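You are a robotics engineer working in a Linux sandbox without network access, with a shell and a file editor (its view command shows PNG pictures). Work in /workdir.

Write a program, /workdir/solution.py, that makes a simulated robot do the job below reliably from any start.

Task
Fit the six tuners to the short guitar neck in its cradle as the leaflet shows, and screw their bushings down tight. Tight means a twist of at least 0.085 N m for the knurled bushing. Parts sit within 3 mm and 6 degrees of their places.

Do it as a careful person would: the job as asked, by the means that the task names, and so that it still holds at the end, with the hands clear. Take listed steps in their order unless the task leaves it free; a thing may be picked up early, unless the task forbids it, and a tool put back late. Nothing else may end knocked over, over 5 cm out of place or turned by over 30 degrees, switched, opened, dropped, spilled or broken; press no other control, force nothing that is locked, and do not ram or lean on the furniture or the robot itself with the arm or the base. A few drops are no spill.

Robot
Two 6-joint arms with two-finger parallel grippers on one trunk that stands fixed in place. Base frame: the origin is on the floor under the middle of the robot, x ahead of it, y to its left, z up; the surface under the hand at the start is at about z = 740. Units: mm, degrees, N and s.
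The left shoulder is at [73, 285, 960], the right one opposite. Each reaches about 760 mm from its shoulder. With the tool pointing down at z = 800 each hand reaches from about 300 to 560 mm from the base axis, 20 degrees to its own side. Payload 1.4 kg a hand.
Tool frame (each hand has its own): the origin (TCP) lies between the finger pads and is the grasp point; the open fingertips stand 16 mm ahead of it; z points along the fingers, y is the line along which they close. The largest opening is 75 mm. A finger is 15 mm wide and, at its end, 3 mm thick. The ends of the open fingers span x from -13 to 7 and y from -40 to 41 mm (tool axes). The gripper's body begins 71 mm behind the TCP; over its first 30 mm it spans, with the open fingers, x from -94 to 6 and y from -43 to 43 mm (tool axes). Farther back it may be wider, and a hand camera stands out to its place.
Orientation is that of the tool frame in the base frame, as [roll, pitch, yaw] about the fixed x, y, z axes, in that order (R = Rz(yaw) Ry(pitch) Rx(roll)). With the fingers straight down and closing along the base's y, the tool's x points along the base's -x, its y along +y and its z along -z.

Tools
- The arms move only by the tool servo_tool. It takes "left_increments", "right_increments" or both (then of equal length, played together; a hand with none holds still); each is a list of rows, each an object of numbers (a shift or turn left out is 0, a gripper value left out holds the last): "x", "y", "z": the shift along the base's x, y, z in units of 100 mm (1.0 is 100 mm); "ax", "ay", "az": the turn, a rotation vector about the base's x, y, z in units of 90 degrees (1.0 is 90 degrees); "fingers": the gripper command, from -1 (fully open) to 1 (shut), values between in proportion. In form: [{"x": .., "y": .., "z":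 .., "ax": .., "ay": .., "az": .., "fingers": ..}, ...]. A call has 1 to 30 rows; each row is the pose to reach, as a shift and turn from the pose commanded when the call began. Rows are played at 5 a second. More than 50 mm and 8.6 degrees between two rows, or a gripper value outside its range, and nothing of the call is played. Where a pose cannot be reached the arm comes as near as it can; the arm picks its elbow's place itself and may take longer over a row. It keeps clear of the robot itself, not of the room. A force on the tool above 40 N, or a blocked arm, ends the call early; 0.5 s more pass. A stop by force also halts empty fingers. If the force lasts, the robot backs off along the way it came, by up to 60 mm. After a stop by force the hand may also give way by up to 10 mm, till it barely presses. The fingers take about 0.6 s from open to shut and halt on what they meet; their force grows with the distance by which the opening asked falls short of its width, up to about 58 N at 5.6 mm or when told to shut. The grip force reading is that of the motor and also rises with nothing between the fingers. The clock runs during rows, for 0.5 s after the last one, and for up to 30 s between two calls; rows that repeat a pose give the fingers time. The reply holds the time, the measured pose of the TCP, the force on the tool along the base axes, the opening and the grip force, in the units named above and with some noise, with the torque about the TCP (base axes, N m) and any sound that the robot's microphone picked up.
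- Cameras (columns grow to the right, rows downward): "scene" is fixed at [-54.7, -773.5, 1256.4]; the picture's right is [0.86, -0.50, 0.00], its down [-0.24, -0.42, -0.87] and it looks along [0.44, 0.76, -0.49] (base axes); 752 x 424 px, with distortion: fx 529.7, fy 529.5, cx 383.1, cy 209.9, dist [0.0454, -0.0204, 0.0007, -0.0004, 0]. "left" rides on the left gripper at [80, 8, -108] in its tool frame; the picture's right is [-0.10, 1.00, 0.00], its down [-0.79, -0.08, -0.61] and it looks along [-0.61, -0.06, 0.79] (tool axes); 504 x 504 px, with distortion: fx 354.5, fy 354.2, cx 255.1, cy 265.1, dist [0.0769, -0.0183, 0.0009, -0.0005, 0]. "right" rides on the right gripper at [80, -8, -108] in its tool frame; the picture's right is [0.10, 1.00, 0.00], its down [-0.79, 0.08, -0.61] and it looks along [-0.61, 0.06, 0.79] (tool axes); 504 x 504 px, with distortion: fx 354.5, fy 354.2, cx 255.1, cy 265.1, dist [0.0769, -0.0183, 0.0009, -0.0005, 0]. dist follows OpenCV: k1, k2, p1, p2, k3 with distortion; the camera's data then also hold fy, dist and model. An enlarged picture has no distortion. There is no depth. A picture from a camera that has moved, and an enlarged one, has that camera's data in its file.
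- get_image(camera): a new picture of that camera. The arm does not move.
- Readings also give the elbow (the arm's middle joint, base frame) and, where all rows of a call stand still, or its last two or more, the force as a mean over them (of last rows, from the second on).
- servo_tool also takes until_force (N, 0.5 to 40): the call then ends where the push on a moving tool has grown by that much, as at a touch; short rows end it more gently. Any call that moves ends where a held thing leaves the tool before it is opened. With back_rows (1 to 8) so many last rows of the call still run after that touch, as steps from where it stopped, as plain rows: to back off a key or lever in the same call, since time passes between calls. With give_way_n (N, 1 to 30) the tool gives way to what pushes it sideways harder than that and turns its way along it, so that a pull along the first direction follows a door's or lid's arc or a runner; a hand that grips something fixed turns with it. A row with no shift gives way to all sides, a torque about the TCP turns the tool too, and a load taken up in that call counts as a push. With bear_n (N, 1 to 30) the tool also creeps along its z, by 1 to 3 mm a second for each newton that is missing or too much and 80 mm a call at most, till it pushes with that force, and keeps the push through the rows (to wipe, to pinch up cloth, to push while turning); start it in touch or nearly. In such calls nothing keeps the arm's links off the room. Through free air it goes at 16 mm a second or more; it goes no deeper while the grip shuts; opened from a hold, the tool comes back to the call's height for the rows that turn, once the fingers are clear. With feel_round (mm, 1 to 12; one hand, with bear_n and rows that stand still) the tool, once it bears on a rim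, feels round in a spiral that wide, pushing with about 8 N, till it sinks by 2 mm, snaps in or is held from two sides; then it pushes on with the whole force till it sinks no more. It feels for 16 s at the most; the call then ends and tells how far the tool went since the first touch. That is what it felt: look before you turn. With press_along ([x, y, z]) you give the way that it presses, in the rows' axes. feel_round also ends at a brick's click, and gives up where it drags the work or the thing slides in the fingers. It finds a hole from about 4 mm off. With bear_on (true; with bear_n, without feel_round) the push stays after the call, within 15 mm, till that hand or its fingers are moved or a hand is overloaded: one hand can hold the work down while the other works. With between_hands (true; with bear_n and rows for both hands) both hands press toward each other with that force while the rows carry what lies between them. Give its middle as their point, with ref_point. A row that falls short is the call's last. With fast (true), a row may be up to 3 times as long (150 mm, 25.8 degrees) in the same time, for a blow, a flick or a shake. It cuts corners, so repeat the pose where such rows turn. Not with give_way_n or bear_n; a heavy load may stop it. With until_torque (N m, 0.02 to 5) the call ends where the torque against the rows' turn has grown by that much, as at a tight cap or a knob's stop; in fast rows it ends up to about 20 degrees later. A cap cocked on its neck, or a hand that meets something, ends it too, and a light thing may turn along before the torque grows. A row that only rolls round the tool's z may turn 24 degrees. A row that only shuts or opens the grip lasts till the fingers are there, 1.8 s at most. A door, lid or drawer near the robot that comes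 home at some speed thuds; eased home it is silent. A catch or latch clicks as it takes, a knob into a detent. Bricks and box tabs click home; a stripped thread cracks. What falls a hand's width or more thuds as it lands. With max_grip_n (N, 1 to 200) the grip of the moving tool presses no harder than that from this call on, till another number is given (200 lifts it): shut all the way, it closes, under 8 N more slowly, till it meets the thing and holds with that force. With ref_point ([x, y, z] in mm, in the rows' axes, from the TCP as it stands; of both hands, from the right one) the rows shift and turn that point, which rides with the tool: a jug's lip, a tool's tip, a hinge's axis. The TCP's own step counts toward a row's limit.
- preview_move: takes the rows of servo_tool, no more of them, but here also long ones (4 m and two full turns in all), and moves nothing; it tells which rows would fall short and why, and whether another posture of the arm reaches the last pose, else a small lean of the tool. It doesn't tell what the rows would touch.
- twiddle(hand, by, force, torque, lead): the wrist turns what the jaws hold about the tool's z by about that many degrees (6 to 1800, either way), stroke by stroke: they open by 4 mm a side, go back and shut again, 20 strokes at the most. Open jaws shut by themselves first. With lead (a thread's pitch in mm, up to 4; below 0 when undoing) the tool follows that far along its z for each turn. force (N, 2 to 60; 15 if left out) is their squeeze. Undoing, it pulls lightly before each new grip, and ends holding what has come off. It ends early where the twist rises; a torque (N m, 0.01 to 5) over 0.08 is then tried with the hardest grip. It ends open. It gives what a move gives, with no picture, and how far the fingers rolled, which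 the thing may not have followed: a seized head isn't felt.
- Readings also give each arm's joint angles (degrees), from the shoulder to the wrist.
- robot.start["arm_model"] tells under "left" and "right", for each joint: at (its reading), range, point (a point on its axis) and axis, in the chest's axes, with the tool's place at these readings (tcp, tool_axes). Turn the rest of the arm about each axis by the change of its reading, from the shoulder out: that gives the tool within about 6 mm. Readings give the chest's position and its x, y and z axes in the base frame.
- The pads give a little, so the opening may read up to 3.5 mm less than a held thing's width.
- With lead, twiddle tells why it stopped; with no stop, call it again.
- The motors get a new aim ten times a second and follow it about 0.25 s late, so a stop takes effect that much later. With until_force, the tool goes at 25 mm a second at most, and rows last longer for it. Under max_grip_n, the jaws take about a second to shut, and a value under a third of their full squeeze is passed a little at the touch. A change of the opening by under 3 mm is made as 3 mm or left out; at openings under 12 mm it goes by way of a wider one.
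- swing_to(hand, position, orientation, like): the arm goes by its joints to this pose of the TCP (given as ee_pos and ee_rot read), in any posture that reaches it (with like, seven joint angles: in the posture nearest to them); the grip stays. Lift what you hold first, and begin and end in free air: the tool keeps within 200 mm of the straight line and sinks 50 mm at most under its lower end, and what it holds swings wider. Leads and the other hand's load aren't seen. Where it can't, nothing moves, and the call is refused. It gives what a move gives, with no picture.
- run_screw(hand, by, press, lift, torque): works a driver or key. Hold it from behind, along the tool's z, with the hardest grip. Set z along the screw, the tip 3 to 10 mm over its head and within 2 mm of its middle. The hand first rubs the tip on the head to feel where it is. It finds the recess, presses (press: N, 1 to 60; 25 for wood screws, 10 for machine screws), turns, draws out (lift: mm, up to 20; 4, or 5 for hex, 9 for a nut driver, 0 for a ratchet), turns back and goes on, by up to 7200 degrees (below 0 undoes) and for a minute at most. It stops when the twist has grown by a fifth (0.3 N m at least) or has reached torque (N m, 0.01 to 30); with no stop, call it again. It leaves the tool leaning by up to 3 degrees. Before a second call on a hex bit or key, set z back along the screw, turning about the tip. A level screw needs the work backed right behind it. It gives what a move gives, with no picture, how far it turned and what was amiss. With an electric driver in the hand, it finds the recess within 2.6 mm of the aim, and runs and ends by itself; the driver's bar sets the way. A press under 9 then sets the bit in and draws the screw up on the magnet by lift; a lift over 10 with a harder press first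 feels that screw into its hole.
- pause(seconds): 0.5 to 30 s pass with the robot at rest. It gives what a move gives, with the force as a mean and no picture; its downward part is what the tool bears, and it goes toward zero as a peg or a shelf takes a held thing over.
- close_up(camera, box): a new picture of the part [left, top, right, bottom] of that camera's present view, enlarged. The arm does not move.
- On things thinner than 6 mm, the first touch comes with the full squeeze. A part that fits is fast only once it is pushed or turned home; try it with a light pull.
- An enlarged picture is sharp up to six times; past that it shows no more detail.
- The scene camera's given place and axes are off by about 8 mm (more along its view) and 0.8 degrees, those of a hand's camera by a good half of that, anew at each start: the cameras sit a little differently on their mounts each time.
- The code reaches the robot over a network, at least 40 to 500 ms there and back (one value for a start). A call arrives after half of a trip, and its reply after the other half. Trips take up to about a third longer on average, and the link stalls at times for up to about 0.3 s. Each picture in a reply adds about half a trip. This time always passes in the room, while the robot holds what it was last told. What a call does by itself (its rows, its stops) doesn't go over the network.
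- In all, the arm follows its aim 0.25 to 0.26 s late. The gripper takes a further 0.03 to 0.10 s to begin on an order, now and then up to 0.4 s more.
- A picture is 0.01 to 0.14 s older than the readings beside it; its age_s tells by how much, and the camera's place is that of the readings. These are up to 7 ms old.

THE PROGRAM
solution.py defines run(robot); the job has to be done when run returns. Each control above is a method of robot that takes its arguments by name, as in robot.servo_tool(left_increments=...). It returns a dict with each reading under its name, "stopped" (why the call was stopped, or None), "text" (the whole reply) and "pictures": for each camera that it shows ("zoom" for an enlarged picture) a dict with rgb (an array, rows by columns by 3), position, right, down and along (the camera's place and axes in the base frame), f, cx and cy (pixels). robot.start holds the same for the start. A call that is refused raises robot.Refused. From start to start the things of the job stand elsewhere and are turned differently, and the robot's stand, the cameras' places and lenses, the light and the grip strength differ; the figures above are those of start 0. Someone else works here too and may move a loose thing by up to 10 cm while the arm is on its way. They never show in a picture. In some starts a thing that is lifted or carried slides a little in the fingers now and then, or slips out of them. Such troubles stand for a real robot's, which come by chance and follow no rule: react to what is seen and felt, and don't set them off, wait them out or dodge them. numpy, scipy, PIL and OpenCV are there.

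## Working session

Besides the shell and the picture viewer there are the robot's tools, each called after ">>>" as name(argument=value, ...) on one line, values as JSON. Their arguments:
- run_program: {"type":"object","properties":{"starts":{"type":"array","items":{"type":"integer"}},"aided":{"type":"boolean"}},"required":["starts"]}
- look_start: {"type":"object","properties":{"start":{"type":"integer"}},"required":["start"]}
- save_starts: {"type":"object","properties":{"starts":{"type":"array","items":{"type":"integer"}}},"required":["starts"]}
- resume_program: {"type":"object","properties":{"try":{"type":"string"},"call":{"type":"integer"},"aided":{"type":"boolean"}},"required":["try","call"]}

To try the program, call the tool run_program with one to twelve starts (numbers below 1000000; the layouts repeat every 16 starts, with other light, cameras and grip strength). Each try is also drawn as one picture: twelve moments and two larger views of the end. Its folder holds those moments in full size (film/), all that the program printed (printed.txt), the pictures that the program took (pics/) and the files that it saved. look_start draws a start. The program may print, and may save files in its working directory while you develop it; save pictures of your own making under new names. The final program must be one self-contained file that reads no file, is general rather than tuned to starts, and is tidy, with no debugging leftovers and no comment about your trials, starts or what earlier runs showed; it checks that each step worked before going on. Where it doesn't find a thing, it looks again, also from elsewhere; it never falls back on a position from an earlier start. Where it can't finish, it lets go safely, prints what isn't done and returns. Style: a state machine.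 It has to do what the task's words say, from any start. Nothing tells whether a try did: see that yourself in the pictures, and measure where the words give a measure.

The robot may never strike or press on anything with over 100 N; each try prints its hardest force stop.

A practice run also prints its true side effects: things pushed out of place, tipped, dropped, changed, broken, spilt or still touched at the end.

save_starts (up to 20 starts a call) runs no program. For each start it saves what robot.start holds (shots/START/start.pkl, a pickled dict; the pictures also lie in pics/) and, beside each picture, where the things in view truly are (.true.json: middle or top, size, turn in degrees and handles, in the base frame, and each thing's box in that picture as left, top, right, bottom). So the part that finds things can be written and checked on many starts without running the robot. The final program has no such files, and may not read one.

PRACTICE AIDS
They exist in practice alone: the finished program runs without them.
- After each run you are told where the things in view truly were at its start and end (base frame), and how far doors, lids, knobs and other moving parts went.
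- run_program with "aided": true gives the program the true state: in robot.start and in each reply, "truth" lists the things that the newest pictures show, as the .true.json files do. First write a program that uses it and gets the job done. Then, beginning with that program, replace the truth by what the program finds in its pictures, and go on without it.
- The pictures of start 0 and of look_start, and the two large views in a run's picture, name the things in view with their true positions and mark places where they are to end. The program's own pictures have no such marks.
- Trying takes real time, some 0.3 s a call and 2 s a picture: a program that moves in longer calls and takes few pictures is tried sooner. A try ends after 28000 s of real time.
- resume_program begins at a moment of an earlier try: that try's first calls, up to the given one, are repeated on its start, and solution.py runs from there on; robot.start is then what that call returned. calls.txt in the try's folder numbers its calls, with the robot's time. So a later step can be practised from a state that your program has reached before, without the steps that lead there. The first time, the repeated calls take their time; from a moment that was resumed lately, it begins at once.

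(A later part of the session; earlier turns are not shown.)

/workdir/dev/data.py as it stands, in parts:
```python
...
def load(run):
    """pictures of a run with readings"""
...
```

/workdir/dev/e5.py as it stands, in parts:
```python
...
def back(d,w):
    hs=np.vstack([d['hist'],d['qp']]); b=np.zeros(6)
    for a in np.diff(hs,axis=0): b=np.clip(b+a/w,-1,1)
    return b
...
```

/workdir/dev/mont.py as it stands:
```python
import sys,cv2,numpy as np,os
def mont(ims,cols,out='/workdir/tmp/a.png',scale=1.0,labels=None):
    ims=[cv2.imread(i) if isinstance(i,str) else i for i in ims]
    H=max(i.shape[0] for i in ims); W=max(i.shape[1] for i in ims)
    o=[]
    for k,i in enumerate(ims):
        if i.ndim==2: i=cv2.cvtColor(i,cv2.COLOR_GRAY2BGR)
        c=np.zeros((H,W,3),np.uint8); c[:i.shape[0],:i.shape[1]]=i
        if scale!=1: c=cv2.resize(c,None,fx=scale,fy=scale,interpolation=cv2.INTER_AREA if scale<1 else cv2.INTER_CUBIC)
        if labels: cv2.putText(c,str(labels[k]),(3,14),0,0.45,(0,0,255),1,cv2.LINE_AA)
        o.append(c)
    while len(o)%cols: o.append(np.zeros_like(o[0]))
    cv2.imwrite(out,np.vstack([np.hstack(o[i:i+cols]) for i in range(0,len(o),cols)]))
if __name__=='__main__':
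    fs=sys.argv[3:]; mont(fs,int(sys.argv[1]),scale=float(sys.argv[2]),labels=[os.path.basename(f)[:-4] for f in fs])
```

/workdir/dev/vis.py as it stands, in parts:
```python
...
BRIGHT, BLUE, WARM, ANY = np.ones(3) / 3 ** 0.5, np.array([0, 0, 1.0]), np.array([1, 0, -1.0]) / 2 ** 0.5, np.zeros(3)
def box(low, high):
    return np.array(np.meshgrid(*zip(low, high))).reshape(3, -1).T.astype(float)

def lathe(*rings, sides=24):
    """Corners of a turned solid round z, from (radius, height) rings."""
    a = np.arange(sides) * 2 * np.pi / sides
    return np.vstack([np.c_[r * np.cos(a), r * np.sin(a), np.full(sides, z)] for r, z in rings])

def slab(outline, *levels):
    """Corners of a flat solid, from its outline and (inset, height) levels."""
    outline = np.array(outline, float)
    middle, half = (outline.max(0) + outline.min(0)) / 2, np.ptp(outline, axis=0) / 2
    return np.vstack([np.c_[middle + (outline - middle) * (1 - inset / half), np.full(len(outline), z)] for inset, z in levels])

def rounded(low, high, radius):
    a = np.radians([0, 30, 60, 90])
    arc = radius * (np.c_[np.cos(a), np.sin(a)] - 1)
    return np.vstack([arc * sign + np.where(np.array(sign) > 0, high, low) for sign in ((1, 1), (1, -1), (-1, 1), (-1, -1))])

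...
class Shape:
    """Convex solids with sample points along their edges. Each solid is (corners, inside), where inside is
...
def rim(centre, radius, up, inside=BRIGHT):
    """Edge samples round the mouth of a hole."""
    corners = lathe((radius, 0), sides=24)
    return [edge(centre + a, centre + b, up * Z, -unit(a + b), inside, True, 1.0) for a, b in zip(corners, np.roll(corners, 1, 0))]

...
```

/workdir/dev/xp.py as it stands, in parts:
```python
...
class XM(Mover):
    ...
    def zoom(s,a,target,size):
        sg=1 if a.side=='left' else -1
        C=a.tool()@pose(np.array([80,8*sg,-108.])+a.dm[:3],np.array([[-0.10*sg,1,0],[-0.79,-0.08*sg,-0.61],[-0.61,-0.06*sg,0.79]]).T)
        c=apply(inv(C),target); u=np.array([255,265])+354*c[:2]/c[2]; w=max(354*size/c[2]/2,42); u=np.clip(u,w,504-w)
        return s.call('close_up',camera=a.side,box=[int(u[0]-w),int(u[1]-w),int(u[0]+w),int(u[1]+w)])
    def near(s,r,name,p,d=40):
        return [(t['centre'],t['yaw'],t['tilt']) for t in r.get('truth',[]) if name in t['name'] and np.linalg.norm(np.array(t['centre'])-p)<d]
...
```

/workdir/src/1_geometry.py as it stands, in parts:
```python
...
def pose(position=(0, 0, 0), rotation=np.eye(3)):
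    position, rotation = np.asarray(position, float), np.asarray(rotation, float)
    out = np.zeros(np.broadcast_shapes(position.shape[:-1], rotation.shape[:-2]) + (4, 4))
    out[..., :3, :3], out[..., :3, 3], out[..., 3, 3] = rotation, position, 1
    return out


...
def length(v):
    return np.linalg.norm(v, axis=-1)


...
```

View /workdir/start0/pics/000_scene.png

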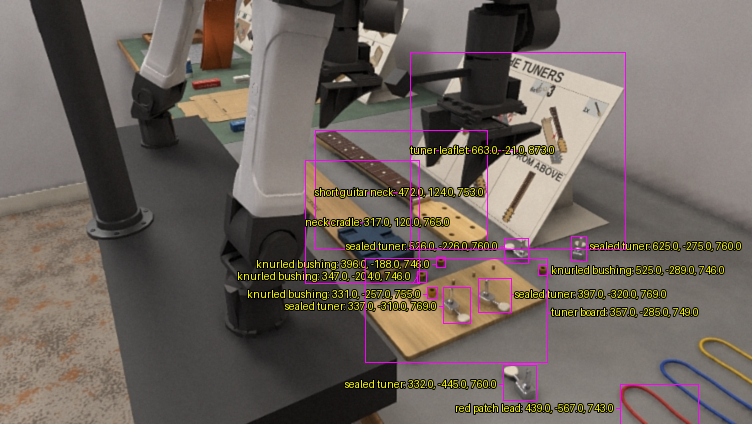

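```bash
cd /workdir && ls runs runs/*/ | head -80; python3 dev/mont.py 4 0.75 $(for n in 0 1 2 3 4 5 6 7; do echo shots/$n/pics/*left.png shots/$n/pics/*right.png; done)
```

```text
runs:
002_start1
003_start2
004_start2
005_start0
006_start0
007_start0
008_start0
009_start0
010_start0
011_start0
012_start0
013_start0
014_start0
016_start0
017_start0
018_start0
019_start0
020_start0
021_start0
022_start0
023_start0
024_start0
025_start0
026_start0

runs/002_start1/:
pics

runs/003_start2/:
calls.txt
film
film.png
pics
printed.txt
solution.py

runs/004_start2/:
calls.txt
film
film.png
log.pkl
pics
printed.txt
solution.py

runs/005_start0/:
calls.txt
film
film.png
log.pkl
pics
printed.txt
solution.py

runs/006_start0/:
calls.txt
film
film.png
log.pkl
pics
printed.txt
solution.py

runs/007_start0/:
calls.txt
film
film.png
log.pkl
pics
printed.txt
solution.py

runs/008_start0/:
calls.txt
film
film.png
log.pkl
pics
printed.txt
```

View /workdir/tmp/a.png

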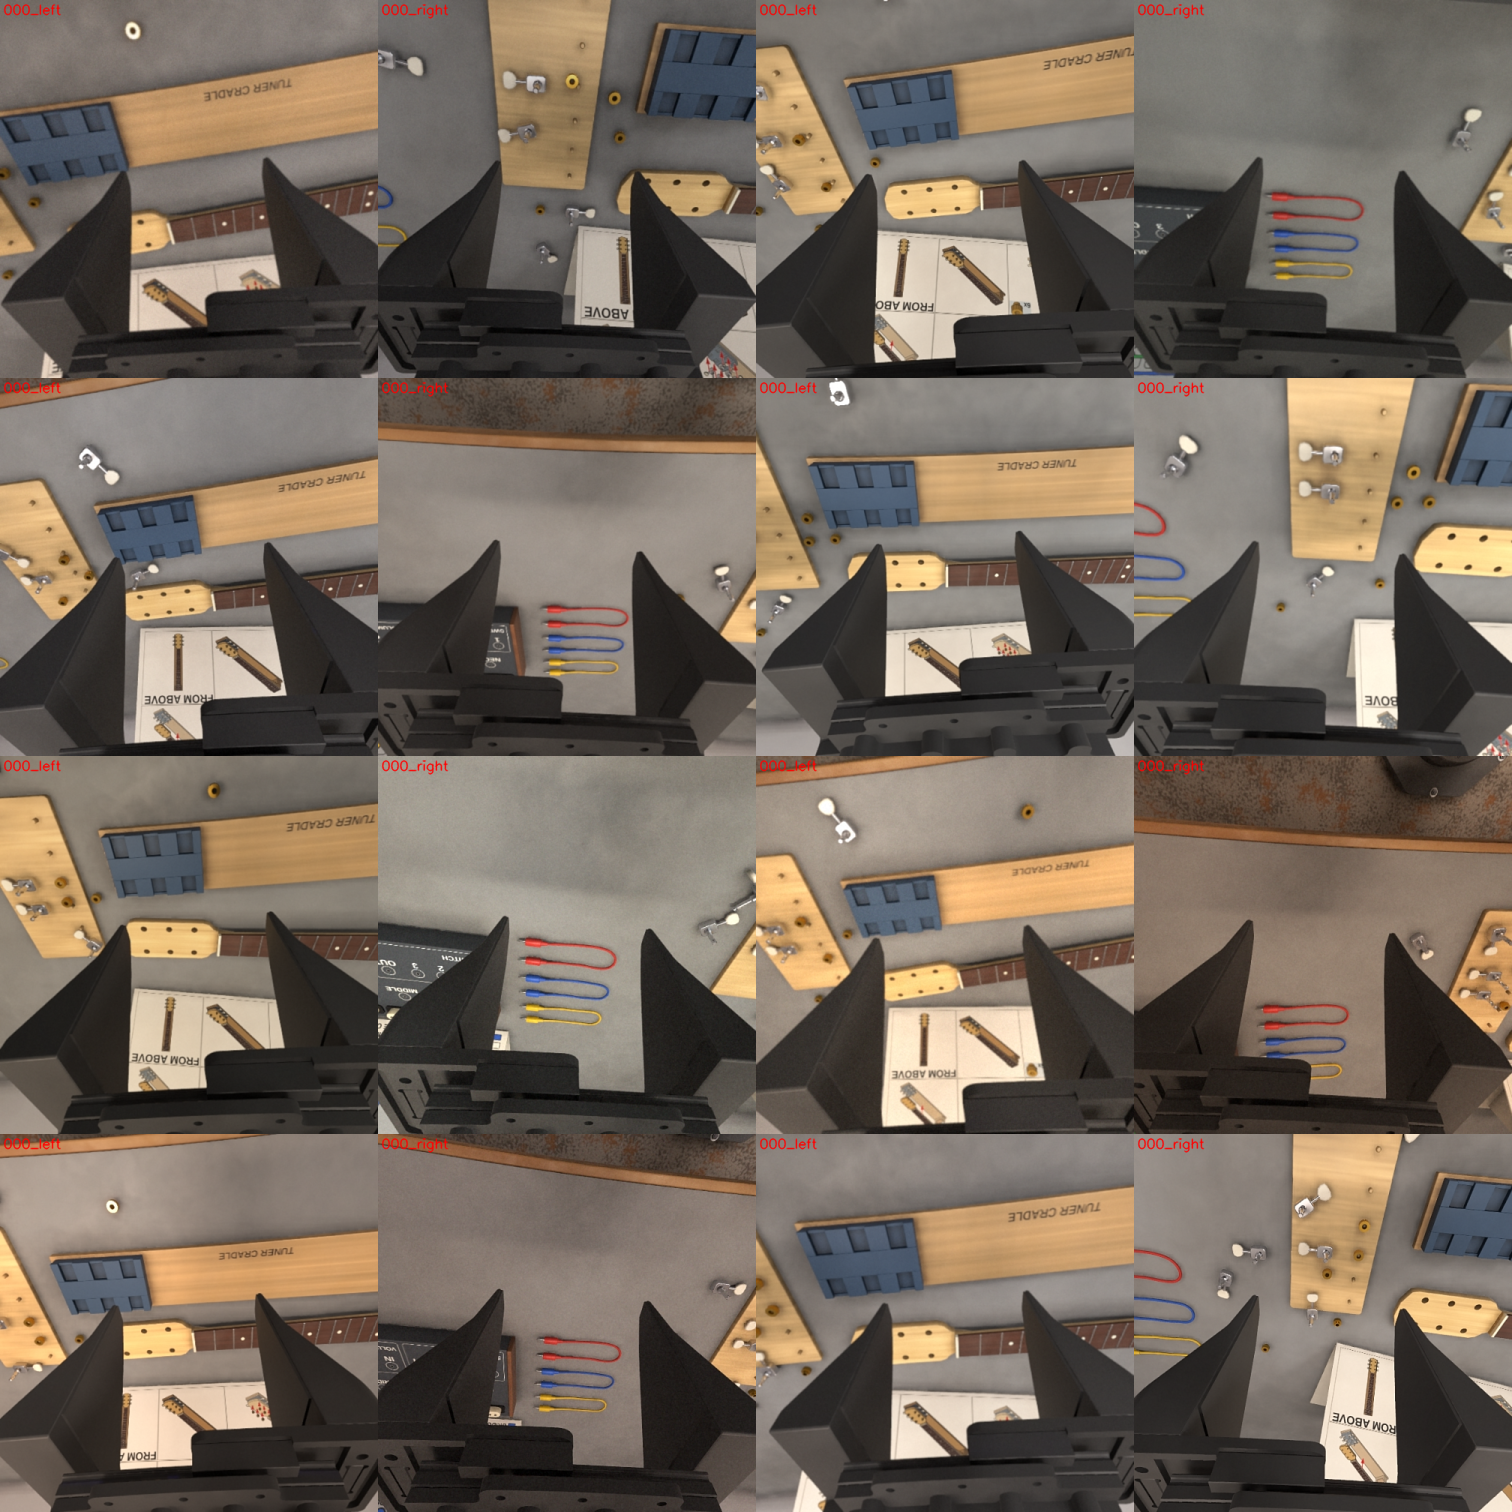

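```bash
cd /workdir && cat runs/005_start0/solution.py; cat dev/e5.py; ls runs/005_start0/pics | head -30; cat runs/016_start0/solution.py; cat runs/020_start0/solution.py
```

```text
import sys,os,time
sys.path.insert(0,'/workdir/dev')
from xlib import *
def run(robot):
    x=X(robot); rng=np.random.default_rng(1)
    t0=time.time()
    x.go('left',[300,330,1000],down(0))
    for h in ('right','left'):
        k=0
        while k<(26 if h=='right' else 10):
            tg=np.array([317+rng.uniform(0,60),-110,765]); 
            p,R=view(h,tg,rng.uniform(170,300),rng.uniform(-70,100) if h=='right' else rng.uniform(-120,20),rng.uniform(-10,30),rng.uniform(-25,25),rng.uniform(12,22))
            if not feasible(h,p,R) or p[2]<840 or p[0]>450 or (p+R@CAM[h][0])[0]<190: continue
            q=ik(h,p,R); q0=ik(h,*x.cmd[h])
            if min(fk(h,q0+(q-q0)*t)[0][2] for t in np.linspace(0,1,20))<830: continue
            x.goq(h,q); x.call('get_image',camera=h); k+=1
            if k in (3,7):
                for j in range(6):
                    for sg in (1,-1):
                        if h=='left' or k==7 and j not in (0,4,5): continue
                        d=np.zeros(6); d[j]=2.5*sg
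                        x.goq(h,q+d,hold=0); x.goq(h,q); x.call('get_image',camera=h)
        if h=='right':
            x.goq(h,ik(h,*view(h,[317,-110,765],190,0,0,0,12))); x.call('get_image',camera=h)
            x.zoom(h,[317,-110,765],150)
            r=x.call('swing_to',hand=h,position=[300,-400,950],orientation=[180,0,180]); print(r['text']); x.cmd[h]=(np.array([300,-400,950.]),down(0))
    print('real',time.time()-t0)
    x.save()
from edge import *
np.set_printoptions(precision=2,suppress=True,linewidth=170)
S,g,MT=pickle.load(open('/workdir/tmp/e1.pkl','rb')); D=pickle.load(open('/workdir/tmp/e3.pkl','rb')); h='right'
X=block(g)[0][:,:3]; S=[d for d in S if d['h']==h and d['med']<.26]
for d in S: d['o']=block_obs(d,d['P'],d['RR'],g,2)
U=S+D[:114:2]+D[114:]
def grav(h,q):
    Pj,A,p,R=frames(h,q)
    coms=[(1,(Pj[1]+Pj[2])/2,1.4),(2,(Pj[2]+Pj[3])/2,1.0),(3,(Pj[3]+Pj[4])/2,0.45),(4,Pj[4]+R[:,2]*20,0.4),(5,Pj[4]+R[:,2]*80,0.6)]
    return np.array([sum(np.cross(c-Pj[j],[0,0,-9.81*m])@A[j] for l,c,m in coms if l>=j)/1000 for j in range(6)])
print('mount',np.mean([d['R'].T@(d['pc']-d['p']) for d in D],0),np.std([d['R'].T@(d['pc']-d['p']) for d in D],0), np.std([Rot.from_matrix(MT[h][1].T@d['R'].T@d['Rc']).as_rotvec(degrees=True) for d in D],0))
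m0=np.mean([d['R'].T@(d['pc']-d['p']) for d in D],0); mR=Rot.from_matrix([d['R'].T@d['Rc'] for d in D]).mean().as_matrix()
for d in U:
    Rt=Rot.from_matrix(d['Rc']@mR.T).as_matrix(); d['qp']=ik(h,d['pc']-Rt@m0,Rt)
    d['g']=grav(h,d['q']); Pj,A,p,R=frames(h,d['q']); F=np.array(d['r'][h+'_wrist_force']);T=np.array(d['r'][h+'_wrist_torque'])
    d['tau']=np.cross(A,p-Pj)@F/1000+A@T
    # information of the picture about the camera pose
    o=d['o']; f=lambda x:((project(X[o[0]],Rot.from_rotvec(x[3:],degrees=True).as_matrix()@d['RR'],d['P']+x[:3],d['K'],d['dist'])-o[1])*o[2]).sum(1)
    J=np.array([(f(np.eye(6)[k]*1e-3)-f(np.zeros(6)))/1e-3 for k in range(6)]).T; d['W']=np.linalg.cholesky(J.T@J/len(J)).T
E=np.array([d['qc']-d['qp'] for d in U]); TAU=np.array([d['tau'] for d in U])
print('kp Nm/deg',[(np.polyfit(E[:,j],TAU[:,j],1).round(2),np.corrcoef(E[:,j],TAU[:,j])[0,1].round(2)) for j in range(6)]); print('tau std',TAU.std(0),'lag mean',E.mean(0))
def back(d,w):
    hs=np.vstack([d['hist'],d['qp']]); b=np.zeros(6)
    for a in np.diff(hs,axis=0): b=np.clip(b+a/w,-1,1)
    return b
feats={'none':lambda d:np.zeros(6),'lag':lambda d:d['qc']-d['qp'],'tau':lambda d:d['tau'],'tanh tau':lambda d:np.tanh(d['tau']/TAU.std(0)*1.5),'back.15':lambda d:back(d,.15),'back.07':lambda d:back(d,.07)}
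for name,qk in [(n,'qp') for n in feats]+[('lag','q'),('tau','q')]:
    for d in U: d['b']=feats[name](d)
    def pose(d,y):
        p,R=fk(h,d[qk]+y[:6]+y[6:12]*d['g']+y[18:24]*d['b']); p=p+y[24:27]
        return R@Rot.from_rotvec(y[15:18],degrees=True).as_matrix()@mR,p+R@(m0+y[12:15])-[317,-107,770]
    sig=np.array([3]*6+[1]*6+[4]*3+[.5]*3+[1]*6+[20]*3)
    def res(d,y):
        R,p=pose(d,y); return d['W']@np.r_[p-d['P'],Rot.from_matrix(R@d['RR'].T).as_rotvec(degrees=True)]
    s=least_squares(lambda y:np.r_[np.concatenate([res(d,y*sig) for d in U]),y*.2],np.zeros(27),loss='soft_l1',f_scale=.3); y=s.x*sig
    E=np.array([(lambda R,p:R@(d['RR'].T@(-d['P']))+p)(*pose(d,y)) for d in U])
    print(name,qk,'cost',round(s.cost,1),'rms mm',np.sqrt((E**2).mean(0)),y[18:24])
    if name=='tau' and qk=='qp': print(y[:24].reshape(-1,6),y[24:]); np.save('/workdir/tmp/y_right.npy',y)
000_left.json
000_left.png
000_right.json
000_right.png
000_scene.json
000_scene.png
004_right.json
004_right.png
006_right.json
006_right.png
009_right.json
009_right.png
012_right.json
012_right.png
015_right.json
015_right.png
019_right.json
019_right.png
022_right.json
022_right.png
026_right.json
026_right.png
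029_right.json
029_right.png
032_right.json
032_right.png
036_right.json
036_right.png
039_right.json
039_right.png
import sys,os,time
sys.path.insert(0,'/workdir/dev')
from xp import *
def run(robot):
    m=XM(robot); a=m.R; l=m.L
    for x in(a,l): x.lag=np.array([0.1,0.35,0.27,0.8,0.5,0.7])
    B,H=block(),head()
    m.swing(a,hand([317,-175,870],90),hold=3)
    v=m.view(a,[317,-105,775],170); TB,_=fit(B,pose([317,-106,770]),[v],[6,6,6,2,2,2],[5,3,2,1,.5,.5]); m.draw(v,[(B,TB)]); print('block',TB[:3,3],turn_of(TB[:3,:3]))
    T=hand([317,122,761+72],-90); m.line(l,T,step=15,hold=3); m.show(l,T)
    TH=TB@pose([0,0,-6+11+13.1+40])
    def look(TH,reach):
        v=m.view(a,TH[:3,3],170); TH,_=fit(H,TH,[v],[6,6,6,2,2,2],reach); m.draw(v,[(H,TH)]); r=inv(TB)@TH
        print('head',r[:3,3],turn_of(r[:3,:3]),[(t['centre'],t['yaw'],t['foot_top_z']) for t in v.truth if 'guitar' in t['name']]); return TH,r
    for i,z in enumerate([57,53,50,46,40,30,22,17]):
        TH,r=look(TH,[10,8,5,3,2,1,.5,.5] if i==0 else [4,3,2,1,.5,.5])
        goal=TB@pose([0,0,z]); cur=l.tool()
        d=turn_of(r[:3,:3])
        if i<2: new=pose(goal[:3,3])@pose(rotation=about(Z,-d[2]))@pose(-TH[:3,3])@cur
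        else: new=shifted(cur,goal[:3,3]-TH[:3,3])
        m.line(l,new,step=2.5,hold=3); m.show(l,new); TH=l.tool()@inv(cur)@TH
    TH,r=look(TH,[4,3,2,1,.5,.5])
    m.call('get_image',camera='left')
    m.grip(l,62,4); m.line(l,shifted(l.tool(),[0,0,70])); TH,r=look(TH,[4,3,2,1,.5,.5]);m.call('get_image',camera='left')
    m.save()
import sys,os,time
sys.path.insert(0,'/workdir/dev')
from xp import *
def run(robot):
    m=XM(robot); a=m.R; l=m.L
    for x in(a,l): x.lag=np.array([0.1,0.35,0.27,0.8,0.5,0.7])
    U,PO=bushing(),post(); HO=Shape([(box((-30,-30,-13),(30,30,0)),None)],marks=rim(np.zeros(3),5.1,1))
    tr=lambda v,p,d=30:[(t['centre'],t['yaw'],t['tilt']) for t in v.truth if 'bushing' in t['name'] and np.linalg.norm(np.array(t['centre'])-p)<d]
    rel=pose([-1.26,0.46,25.0],DOWN); P=np.array([341.6,-107.4,788.8])
    at=lambda z:pose(P+off+[0,0,z])@hand([0,0,0])@pose(-rel[:3,3])
    def look(tag):
        v=m.view(a,P+[0,0,12],45); TU,s=search(U,[a.tool()@rel],[v],grid(1,.2)); TU,_=fit(U,TU,[v],[2,2,.01,.5,.5,.01],[.6,.3,.3]); v.screens.append((U,TU,.3))
        TH,s=search(HO,[pose(P)],[v],grid(3,.2)); TH,_=fit(HO,TH,[v],[2,2,.01,.1,.1,.01],[.6,.3,.3]); Q=TH[:3,3]-[.4,0,0]
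        print(m.n,tag,'post',Q,'bush-post',TU[:3,3]-Q,'F',a.force,'inhand',(inv(a.tool())@TU)[:3,3],tr(v,P)); return Q
    m.sync(a)
    for off in np.array([[0,0,0],[0,0,0],[0,0,0],[.7,0,0],[-.7,0,0],[0,.7,0],[0,-.7,0],[1.4,0,0],[-1.4,0,0],[0,1.4,0],[0,-1.4,0],[0,0,0],[0,0,0]]):
        print('off',off)
        m.line(a,at(28),hold=0); m.line(a,at(23),hold=2); m.steps(a,[at(21),at(20)],at(23),.8); P=look('hover')
        m.steps(a,[at(18),at(16.5)],at(20),.7); look('a'); m.steps(a,[at(15),at(13.5)],at(16.5),.0); look('b')
    m.save()
```

```bash
cd /workdir && python3 - <<'E'
import glob,cv2,json,pickle
for r in ['005','009','016','020']:
    fs=sorted(glob.glob(f'runs/{r}_start0/pics/*zoom.png'))[:2]
    for f in fs: print(f,cv2.imread(f).shape,open(f[:-3]+'json').read()[:500].replace('\n',''))
L=pickle.load(open('runs/020_start0/log.pkl','rb'))
for e in L[:8]: print(e['name'],{k:v for k,v in e['kw'].items() if 'incr' not in k},'\n',e['r']['text'][:900],'\n',list(e['r']),e['r']['pics'].keys())
E
cat runs/026_start0/calls.txt | tail -5; cat shots/0/pics/000_scene.true.json | head -c 1500
```

```text
runs/005_start0/pics/128_zoom.png (504, 504, 3) {"position": [277.0, -112.3, 949.0], "right": [-0.109, 0.994, 0.0033], "down": [0.7923, 0.0849, 0.6042], "along": [0.6003, 0.0685, -0.7969], "f": 585.1, "cx": 259.8, "cy": 424.8, "age_s": 0.086}
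runs/009_start0/pics/013_zoom.png (504, 504, 3) {"position": [250.0, -427.3, 1008.9], "right": [-0.0966, 0.9953, -0.0015], "down": [0.7895, 0.0774, 0.6089], "along": [0.6061, 0.0576, -0.7932], "f": 1279.5, "cx": 234.4, "cy": 341.9, "age_s": 0.085}
runs/009_start0/pics/017_zoom.png (504, 504, 3) {"position": [250.9, -427.8, 1009.8], "right": [-0.0954, 0.9955, -0.0027], "down": [0.7877, 0.0771, 0.6111], "along": [0.6086, 0.0562, -0.7916], "f": 1279.5, "cx": 234.4, "cy": 341.9, "age_s": 0.081}
runs/016_start0/pics/059_zoom.png (504, 504, 3) {"position": [322.4, -244.1, 982.7], "right": [-0.9902, -0.1331, -0.0406], "down": [-0.1287, 0.7646, 0.6315], "along": [-0.053, 0.6306, -0.7743], "f": 775.7, "cx": 281.9, "cy": 280.1, "age_s": 0.082}
runs/016_start0/pics/062_zoom.png (504, 504, 3) {"position": [322.5, -244.0, 982.9], "right": [-0.9901, -0.1337, -0.0415], "down": [-0.1298, 0.7656, 0.63], "along": [-0.0525, 0.6293, -0.7755], "f": 648.4, "cx": 279.3, "cy": 187.7, "age_s": 0.095}
runs/020_start0/pics/109_zoom.png (504, 504, 3) {"position": [254.4, -101.3, 948.6], "right": [-0.1132, 0.9932, 0.0259], "down": [0.7457, 0.0677, 0.6629], "along": [0.6567, 0.0943, -0.7483], "f": 562.5, "cx": 260.3, "cy": 408.4, "age_s": 0.079}
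runs/020_start0/pics/114_zoom.png (504, 504, 3) {"position": [255.2, -108.6, 940.7], "right": [-0.117, 0.993, 0.0196], "down": [0.7495, 0.0754, 0.6577], "along": [0.6516, 0.0916, -0.753], "f": 1864.8, "cx": 252.3, "cy": 524.7, "age_s": 0.103}
start {} 
 1.59 times; it has an f, cx and cy of its own 
 ['stopped', 'text', 'clock', 'left_ee_pos', 'left_ee_rot', 'left_wrist_force', 'left_wrist_torque', 'left_gripper_width', 'left_grip_force', 'left_joint angles', 'left_elbow', 'right_ee_pos', 'right_ee_rot', 'right_wrist_force', 'right_wrist_torque', 'right_gripper_width', 'right_grip_force', 'right_joint angles', 'right_elbow', 'chest position', 'chest axes', '1.59 times; it has an f, cx and cy of its own', 'truth', 'arm_model', 'pics'] dict_keys(['zoom'])
swing_to {'hand': 'right', 'position': [340.59999999999985, -89.4, 845.8000000000001], 'orientation': [178.2, 3.5999999999999925, -179.3]} 
 clock: 113.9
left_ee_pos: [309.6, 106.3, 875.3]
left_ee_rot: [175.0, 2.7, 91.4]
left_wrist_force: [-0.4, -0.7, -1.0]
left_wrist_torque: [-0.04, -0.01, 0.01]
left_gripper_width: 62.3
left_grip_force: 0.1
left_joint angles: [44.3, 15.5, 0.0, 111.2, 47.9, 91.7, -44.2]
left_elbow: [125.0, 237.0, 1214.0]
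right_ee_pos: [340.6, -89.3, 845.8]
right_ee_rot: [178.1, 3.6, -179.3]
right_wrist_force: [-0.3, -0.7, -0.2]
right_wrist_torque: [-0.02, 0.0, -0.01]
right_gripper_width: 12.7
right_grip_force: 39.2
right_joint angles: [33.2, 27.4, 0.0, 101.3, 47.3, 90.3, 32.4]
right_elbow: [177.8, -223.0, 1194.1]
chest position: [0.0, 0.2, 960.2]
chest axes: [[1.0, 0.0, 0.0], [0.0, 1.0, 0.0], [0.0, 0.0, 1.0]] 
 ['stopped', 'text', 'clock', 'left_ee_pos', 'left_ee_rot', 'left_wrist_force', 'left_wrist_torque', 'left_gripper_width', 'left_grip_force', 'left_joint angles', 'left_elbow', 'right_ee_pos', 'right_ee_rot', 'right_wrist_force', 'right_wrist_torque', 'right_gripper_width', 'right_grip_force', 'right_joint angles', 'right_elbow', 'chest position', 'chest axes', 'truth', 'pics'] dict_keys([])
servo_tool {} 
 clock: 114.8
left_ee_pos: [309.7, 106.3, 875.3]
left_ee_rot: [175.0, 2.7, 91.5]
left_wrist_force: [-0.4, -0.8, -0.8]
left_wrist_torque: [-0.04, 0.0, -0.03]
left_gripper_width: 62.3
left_grip_force: 0.0
left_joint angles: [44.3, 15.5, 0.0, 111.2, 47.9, 91.7, -44.2]
left_elbow: [125.0, 237.0, 1214.0]
right_ee_pos: [336.9, -98.6, 845.4]
right_ee_rot: [179.0, 2.8, -179.2]
right_wrist_force: [2.8, 2.5, -1.8]
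right_wrist_torque: [0.06, -0.01, -0.06]
right_gripper_width: 12.7
right_grip_force: 39.4
right_joint angles: [32.4, 26.8, 0.0, 102.3, 48.0, 90.6, 31.6]
right_elbow: [176.9, -225.0, 1195.8]
right joints allow a turn about the tool's z of: [90.0, -70.0]
chest position: [0.0, 0.2, 960.2]
chest axes: [[1.0, 0.0, 0.0], [0.0, 1.0, 0.0], [0.0, 0.0, 1.0]] 
 ['stopped', 'text', 'clock', 'left_ee_pos', 'left_ee_rot', 'left_wrist_force', 'left_wrist_torque', 'left_gripper_width', 'left_grip_force', 'left_joint angles', 'left_elbow', 'right_ee_pos', 'right_ee_rot', 'right_wrist_force', 'right_wrist_torque', 'right_gripper_width', 'right_grip_force', 'right_joint angles', 'right_elbow', "right joints allow a turn about the tool's z of", 'chest position', 'chest axes', 'truth', 'pics'] dict_keys([])
servo_tool {} 
 clock: 116.0
left_ee_pos: [309.6, 106.3, 875.3]
left_ee_rot: [175.0, 2.7, 91.4]
left_wrist_force: [0.2, -0.2, -0.8]
left_mean force: [0.32, -0.35, -0.26]
left_wrist_torque: [-0.03, -0.02, -0.02]
left_gripper_width: 62.3
left_grip_force: 0.0
left_joint angles: [44.3, 15.5, 0.0, 111.2, 47.9, 91.7, -44.2]
left_elbow: [125.0, 237.0, 1214.0]
right_ee_pos: [340.8, -96.1, 839.4]
right_ee_rot: [178.6, 3.2, -179.1]
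right_wrist_force: [-2.8, -1.3, 0.5]
right_mean force: [-2.77, -1.34, 0.8]
right_wrist_torque: [-0.06, 0.01, -0.06]
right_gripper_width: 12.7
right_grip_force: 39.5
right_joint angles: [32.4, 27.8, 0.0, 102.3, 46.5, 90.5, 31.4]
right_elbow: [180.8, -223.1, 1194.0]
right joints allow a turn about the tool's z of: [80.0, -70.0]
chest position: [0.0, 0.2, 960.2]
chest axes: [[1.0, 0.0, 0.0], [0.0, 1.0, 0.0], [0.0, 0.0, 1.0]] 
 ['stopped', 'text', 'clock', 'left_ee_pos', 'left_ee_rot', 'left_wrist_force', 'left_mean force', 'left_wrist_torque', 'left_gripper_width', 'left_grip_force', 'left_joint angles', 'left_elbow', 'right_ee_pos', 'right_ee_rot', 'right_wrist_force', 'right_mean force', 'right_wrist_torque', 'right_gripper_width', 'right_grip_force', 'right_joint angles', 'right_elbow', "right joints allow a turn about the tool's z of", 'chest position', 'chest axes', 'truth', 'pics'] dict_keys([])
servo_tool {} 
 clock: 117.3
left_ee_pos: [309.6, 106.3, 875.3]
left_ee_rot: [175.0, 2.7, 91.4]
left_wrist_force: [-0.1, 0.6, -0.8]
left_wrist_torque: [-0.05, -0.01, -0.02]
left_gripper_width: 62.3
left_grip_force: 0.1
left_joint angles: [44.3, 15.5, 0.0, 111.2, 47.9, 91.7, -44.2]
left_elbow: [125.0, 237.0, 1214.0]
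right_ee_pos: [340.3, -97.2, 837.6]
right_ee_rot: [178.6, 3.2, -179.1]
right_wrist_force: [0.1, 2.6, 1.8]
right_wrist_torque: [-0.02, 0.02, -0.05]
right_gripper_width: 12.7
right_grip_force: 39.4
right_joint angles: [32.3, 27.8, 0.0, 102.8, 45.9, 90.5, 31.4]
right_elbow: [180.8, -223.1, 1194.0]
right joints allow a turn about the tool's z of: [80.0, -70.0]
chest position: [0.0, 0.2, 960.2]
chest axes: [[1.0, 0.0, 0.0], [0.0, 1.0, 0.0], [0.0, 0.0, 1.0]] 
 ['stopped', 'text', 'clock', 'left_ee_pos', 'left_ee_rot', 'left_wrist_force', 'left_wrist_torque', 'left_gripper_width', 'left_grip_force', 'left_joint angles', 'left_elbow', 'right_ee_pos', 'right_ee_rot', 'right_wrist_force', 'right_wrist_torque', 'right_gripper_width', 'right_grip_force', 'right_joint angles', 'right_elbow', "right joints allow a turn about the tool's z of", 'chest position', 'chest axes', 'truth', 'pics'] dict_keys([])
close_up {'camera': 'right', 'box': [207, 165, 303, 261]} 
 5.26 times; it has an f, cx and cy of its own 
 ['stopped', 'text', '5.26 times; it has an f, cx and cy of its own', 'truth', 'pics'] dict_keys(['zoom'])
servo_tool {} 
 clock: 119.0
left_ee_pos: [309.6, 106.3, 875.3]
left_ee_rot: [175.0, 2.7, 91.4]
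left_wrist_force: [-0.3, 0.4, 0.0]
left_wrist_torque: [-0.03, 0.02, -0.02]
left_gripper_width: 62.3
left_grip_force: 0.1
left_joint angles: [44.3, 15.5, 0.0, 111.2, 47.9, 91.7, -44.2]
left_elbow: [125.0, 237.0, 1214.0]
right_ee_pos: [340.0, -95.5, 833.7]
right_ee_rot: [178.5, 3.3, -178.9]
right_wrist_force: [-0.2, -0.2, 1.5]
right_wrist_torque: [-0.05, 0.03, 0.01]
right_gripper_width: 12.7
right_grip_force: 39.3
right_joint angles: [32.5, 28.2, 0.0, 103.2, 45.0, 90.5, 31.4]
right_elbow: [182.0, -222.1, 1193.2]
right joints allow a turn about the tool's z of: [80.0, -60.0]
chest position: [0.0, 0.2, 960.2]
chest axes: [[1.0, 0.0, 0.0], [0.0, 1.0, 0.0], [0.0, 0.0, 1.0]] 
 ['stopped', 'text', 'clock', 'left_ee_pos', 'left_ee_rot', 'left_wrist_force', 'left_wrist_torque', 'left_gripper_width', 'left_grip_force', 'left_joint angles', 'left_elbow', 'right_ee_pos', 'right_ee_rot', 'right_wrist_force', 'right_wrist_torque', 'right_gripper_width', 'right_grip_force', 'right_joint angles', 'right_elbow', "right joints allow a turn about the tool's z of", 'chest position', 'chest axes', 'truth', 'pics'] dict_keys([])
close_up {'camera': 'right', 'box': [208, 168, 305, 266]} 
 5.16 times; it has an f, cx and cy of its own 
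 ['stopped', 'text', '5.16 times; it has an f, cx and cy of its own', 'truth', 'pics'] dict_keys(['zoom'])
300 472.0 s close_up
301 473.1 s servo_tool
302 473.3 s close_up
303 474.5 s servo_tool
304 474.6 s close_up
{"time_s": 0.0, "things": [{"name": "short guitar neck", "centre": [472.0, 124.0, 753.0], "size": [596.0, 75.0, 26.0], "yaw": -88.0, "tilt": 0, "foot_top_z": [740.0, 766.0], "box": [315, 130, 487, 249]}, {"name": "sealed tuner", "centre": [332.0, -445.0, 760.0], "size": [19.0, 48.0, 40.0], "yaw": -9.0, "tilt": 0, "foot_top_z": [740.0, 780.0], "box": [503, 365, 536, 400]}, {"name": "sealed tuner", "centre": [625.0, -275.0, 760.0], "size": [19.0, 48.0, 40.0], "yaw": -54.0, "tilt": 0, "foot_top_z": [740.0, 780.0], "box": [571, 236, 586, 261]}, {"name": "sealed tuner", "centre": [337.0, -310.0, 769.0], "size": [19.0, 48.0, 40.0], "yaw": 180.0, "tilt": 0, "foot_top_z": [749.0, 789.0], "box": [443, 287, 470, 323]}, {"name": "sealed tuner", "centre": [397.0, -320.0, 769.0], "size": [19.0, 48.0, 40.0], "yaw": -163.0, "tilt": 0, "foot_top_z": [749.0, 789.0], "box": [478, 278, 511, 312]}, {"name": "sealed tuner", "centre": [207.0, -170.0, 760.0], "size": [19.0, 48.0, 40.0], "yaw": -8.0, "tilt": 0, "foot_top_z": [740.0, 780.0]}, {"name": "sealed tuner", "centre": [526.0, -226.0, 760.0], "size": [19.0, 48.0, 40.0], "yaw": -2.0, "tilt": 0, "foot_top_z": [740.0, 780.0], "box": [504, 238, 528, 263]}, {"name": "knurled bushing", "centre": [215.0, -1.0, 746.0], "size": [14.0, 14.0, 12.0], "yaw": -2.0, "tilt": 0, "foot_top_z": [740.0, 752.0]}, {"name": "knurled bushing", "centre": [347.0, -204.0, 746.0], "size": [14.0, 14.0, 12.0], "yaw": 155.0, "tilt": 0, "foot_top_z": [740.0, 752.0], "box": 
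```

```bash
cd /workdir
cat > src/4_models.py <<'E'
# ---------------------------------------------------------------- the hand and the things of the job

def finger_halves(width):
    tip = box((-6, 0), (5.6, 2.7)), 16
    knee = box((-32.6, 1), (5.6, 7.5)), -10.6
    root = box((-72, 5.1), (5.6, 23.9)), -50
    return [np.vstack([np.c_[(section + [0, width / 2]) * [1, side], np.full(4, z)] for section, z in half])
            for half in ((tip, knee), (knee, root)) for side in (-1, 1)]


RACK = box((-30, -45, -71), (8, 45, -55))
PALM = box((-96, -50, -110), (8, 50, -69))
RAIL = box((-70, -78, -110), (-18, 78, -75))
WRIST = box((-84, -42, -270), (-4, 42, -110))
CAMERA = box((68, -28, -140), (108, 28, -100))


@lru_cache(maxsize=None)
def gripper(width):
    return Shape([(half, -BRIGHT) for half in finger_halves(width)] + [(part, None) for part in (RACK, PALM, RAIL)])


def skin(corners, spacing):
    """Points all over a solid with eight corners."""
    points = corners.reshape(2, 2, 2, 3)
    for _ in range(3):
        count = int(length(points[1] - points[0]).max() / spacing) + 2
        points = np.moveaxis(np.linspace(points[0], points[1], count), 0, 2)
    outer = np.ones(points.shape[:3], bool)
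    outer[1:-1, 1:-1, 1:-1] = False
    return points[outer]


@lru_cache(maxsize=None)
def hand_skin(*widths):
    """Points on the hand, with its fingers at each of the given openings."""
    fingers = [skin(half, spacing) for width in widths for half, spacing in zip(finger_halves(width), (4, 4, 9, 9))]
    return np.vstack(fingers + [skin(part, 13) for part in (RACK, PALM, RAIL, CAMERA)] + [skin(WRIST, 28)])


# A tuner: origin under its post, x toward its button.
BUTTON = np.array([31.5, 0, 5.5])
POST_TOP = 40.0
POST = Shape([(lathe((3, 28), (3, 38.6), (2, POST_TOP)), ANY)], spacing=0.7)
TUNER = Shape([
    (slab(rounded((-9, -9), (13, 9), 3), (1, 0), (0, 1), (0, 10), (1, 11)), ANY),
    (lathe((4.5, 11), (4.5, 17), (3, 18.6)), ANY),
    (lathe((3, 18.6), (3, 38.6), (2, POST_TOP)), ANY),
    (lathe((2, 13), (2, 25), sides=12)[:, [2, 0, 1]] + [0, 0, BUTTON[2]], ANY),
    (slab([(x, side * y) for x, y in ((24, 4.5), (26.5, 8), (32, 9.5), (37, 8), (39, 3.5)) for side in (-1, 1)],
          (1.3, 2.5), (0, 3.7), (0, 7.3), (1.3, 8.5)), BLUE)])

# A bushing: origin at the foot of its stem.
STEM, BUSHING_TOP = 5.0, 12.0
BUSHING = Shape([(lathe((7, STEM), (6.7, BUSHING_TOP)), -BLUE), (lathe((3.8, 0), (3.8, STEM)), -BLUE)],
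                marks=rim(BUSHING_TOP * Z, 3.15, 1, ANY) + rim(0 * Z, 3.15, -1, ANY), matte=False)

# The cradle: origin on top of its block, y toward the saddle. The posts stand at PLACES.
PLACES = [np.array([x, y, 0.0]) for x in (24, -24) for y in (42, 0, -42)]
POCKET_DEPTH = 6.0
BLOCK_TOP = TABLE + 30.6
BLOCK_SOLIDS = [box((-14.43, -61.8, -18.2), (14.43, 61.8, 0)), box((-40.85, -61.8, -18.2), (40.85, 61.8, -POCKET_DEPTH))]
BLOCK_SOLIDS += [box((-40.85, a, -18.2), (40.85, b, 0))
                 for a, b in ((-61.8, -51.55), (-32.45, -9.55), (9.55, 32.45), (51.55, 61.8))]
BLOCK_SOLIDS += [box((side * 37.5, -61.8, -18.2), (side * 40.85, 61.8, -3.95)) for side in (-1, 1)]
CRADLE = Shape([(solid, COLD) for solid in BLOCK_SOLIDS]
               + [(box((-45, -69, -30.6), (45, 521, -18.2)), None), (box((-45, 465, -18.2), (45, 521, 20)), None)], 2.5)

# The neck: origin on top of its headstock between the middle holes, y toward the heel.
HEAD_THICKNESS = 13.1
NECK_MIDDLE = 217.0
NECK_SEAT = pose([0, 0, 19.1])
HEAD_OUTLINE = [(12, -80.6), (32, -73.6), (37.4, -64), (37.4, 55.5), (34, 65.5), (25, 73.5), (-25, 73.5),
                (-34, 65.5), (-37.4, 55.5), (-37.4, -56), (-35, -66), (-14, -77.4)]
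FRETBOARD = [(-21.5, 81), (21.5, 81), (27, 515), (-27, 515)]
NECK = Shape([(slab(HEAD_OUTLINE, (0, 0), (0, -HEAD_THICKNESS)), WARM),
              (box((-22, 60, -HEAD_THICKNESS), (22, 81, 0)), None),
              (slab(FRETBOARD, (0, -HEAD_THICKNESS), (0, 13)), None)],
             3, [mark for place in PLACES for mark in rim(place, 5.1, 1, BRIGHT)])

# The board on which the parts came: origin on its top, the pegs toward y.
BOARD_THICKNESS = 9.0
PEGS = [np.array([x, 36, 0.0]) for x in range(-100, 101, 40)]
BOARD = Shape([(box((-125, -60, -BOARD_THICKNESS), (125, 60, 0)), WARM)]
              + [(lathe((2.5, 0), (2.5, 8), sides=8) + peg, None) for peg in PEGS], 4)

# The leaflet on its stand: origin at the middle of its front foot, x toward its back.
LEAFLET = Shape([(slab([(0, 0), (193, 0), (96, 265)], (0, -210), (0, 210))[:, [0, 2, 1]], BRIGHT)], 6)

E
sed -n 1,80p dev/vis.py | grep -n "def rim" -A8
python3 - <<'E'
import pickle
s=pickle.load(open('/workdir/shots/0/start.pkl','rb'))
print(s['arm_model']['right']); print({k:v for k,v in s['pictures']['left'].items() if k!='rgb'})
E
```

```text
66:def rim(centre, radius, up, inside=BRIGHT):
67-    """Edge samples round the mouth of a hole."""
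68-    corners = lathe((radius, 0), sides=24)
69-    return [edge(centre + a, centre + b, up * Z, -unit(a + b), inside, True, 1.0) for a, b in zip(corners, np.roll(corners, 1, 0))]
70-
71-def edge(a, b, n1, n2, inside, sharp, spacing):
72-    length = np.linalg.norm(np.subtract(b, a))
73-    count = max(1, round(length / spacing))
74-    points = a + np.outer((np.arange(count) + 0.5) / count, np.subtract(b, a))
{'at': [6.6, 11.91, 0.0, 95.17, 72.47, 89.66, 6.15], 'range': [[-148.0, 173.0], [-88.0, 118.0], [0.0, 0.0], [2.0, 175.0], [-88.0, 88.0], [2.0, 178.0], [-118.0, 118.0]], 'point': [[60.0, -300.0, -40.9], [79.9, -297.7, 0.0], [79.9, -297.7, 0.0], [134.0, -291.4, 258.3], [384.1, -262.5, 243.7], [423.9, -257.9, 170.1], [385.0, -262.2, 134.4]], 'axis': [[0.0, 0.0, 1.0], [-0.115, 0.9934, 0.0], [0.0, 0.0, 0.0], [-0.115, 0.9934, 0.0], [-0.115, 0.9934, 0.0], [-0.9933, -0.115, -0.008], [0.0072, 0.0068, -1.0]], 'slides': [False, False, False, False, False, False, False], 'tcp': [341.9, -261.6, 3.1], 'tool_axes': [[-0.9999, -0.0078, -0.0073], [-0.0079, 0.9999, 0.0068], [0.0072, 0.0068, -1.0]]}
{'position': array([ 192.5,   26.6, 1071.3]), 'right': array([ 0.1035,  0.9946, -0.    ]), 'down': array([ 0.7792, -0.081 ,  0.6216]), 'along': array([ 0.6182, -0.0644, -0.7834]), 'f': 354.5, 'cx': 255.1, 'cy': 265.1, 'fy': 354.2, 'dist': array([ 0.0769, -0.0183,  0.0009, -0.0005,  0.    ]), 'model': 'radial', 'age_s': 0.083}
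```

```bash
cd /workdir && python3 - <<'E'
import numpy as np,json,cv2
c=json.load(open('start0/pics/000_scene.json')); P=np.array(c['position']); R=np.array([c['right'],c['down'],c['along']]).T
ray=lambda u,v:R@np.array([(u-c['cx'])/c['f'],(v-c['cy'])/c['f'],1])
r=ray(256,318); t=(-300-P[1])/r[1]; print('base foot',P+r*t)
r=ray(158,138); t=(300-P[1])/r[1]; print('base foot L',P+r*t)
for z in (850,830):
  for uv in [(397,358),(199,121),(118,127),(140,423)]:
    r=ray(*uv); print(z,uv,(P+r*(z-P[2])/r[2]).round())
im=cv2.imread('shots/0/pics/000_scene.png'); im=(255*(im/255.)**.6).astype('u1'); cv2.imwrite('tmp/a.png',cv2.resize(im,None,fx=2,fy=2,interpolation=cv2.INTER_CUBIC))
E
```

```text
base foot [  54.10839469 -300.          857.99676442]
base foot L [ 54.80217619 300.         871.45704329]
850 (397, 358) [ 164. -426.  850.]
850 (199, 121) [160. 423. 850.]
850 (118, 127) [ -3. 473. 850.]
850 (140, 423) [ -82. -377.  850.]
830 (397, 358) [ 175. -409.  830.]
830 (199, 121) [170. 482. 830.]
830 (118, 127) [ -1. 534. 830.]
830 (140, 423) [ -83. -358.  830.]
```

View /workdir/tmp/a.png

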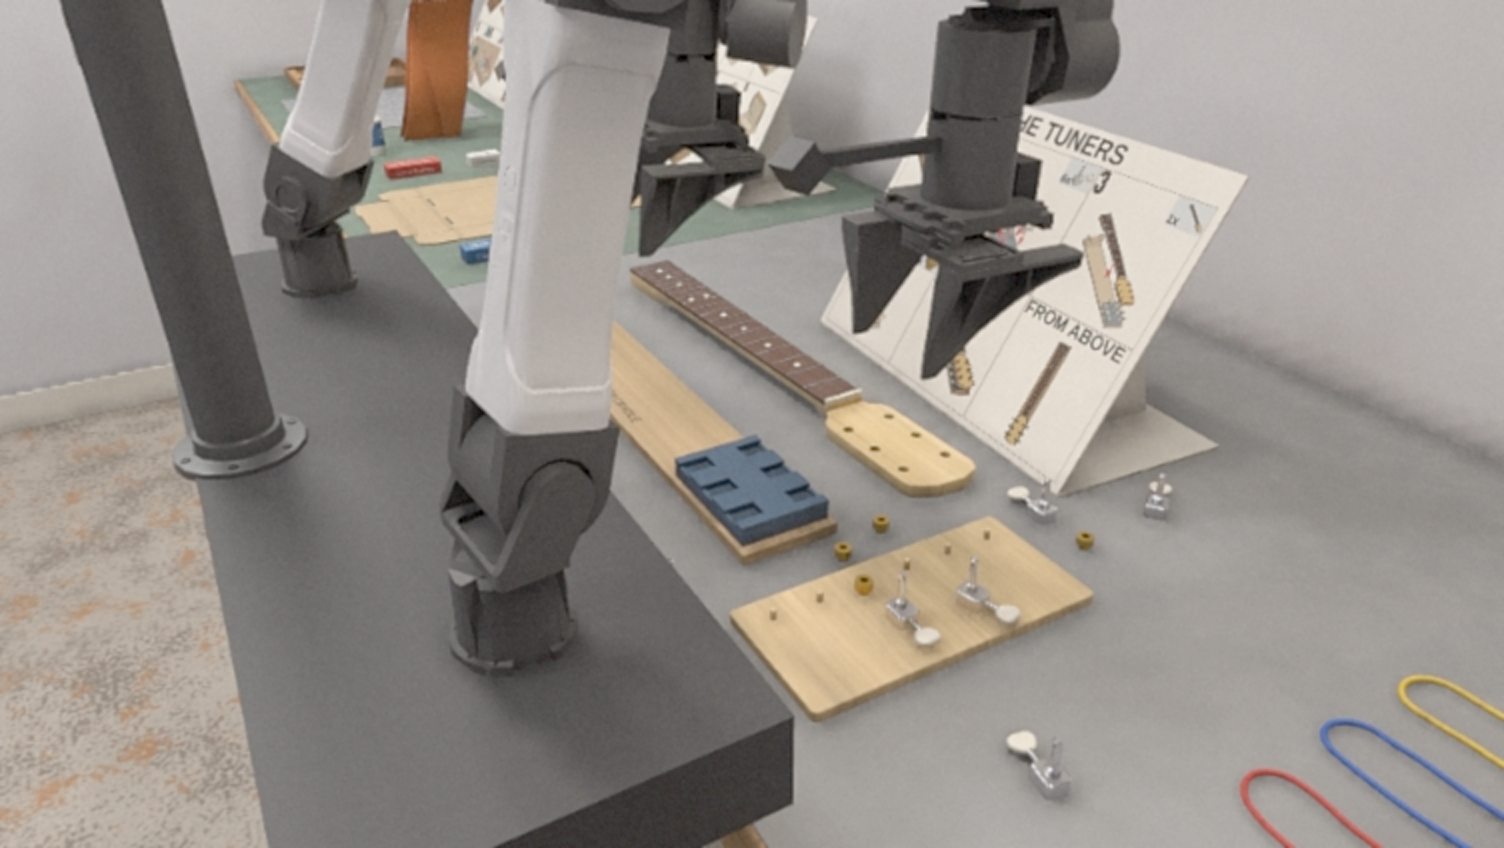

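```bash
cd /workdir && python3 dev/mont.py 4 0.6 $(for n in 1 2 3 4 5 6 7 8 9 10 11 12 13 14 15 16 17 32 33 48; do echo shots/$n/pics/*scene.png; done)
```

```text
(no output)
```

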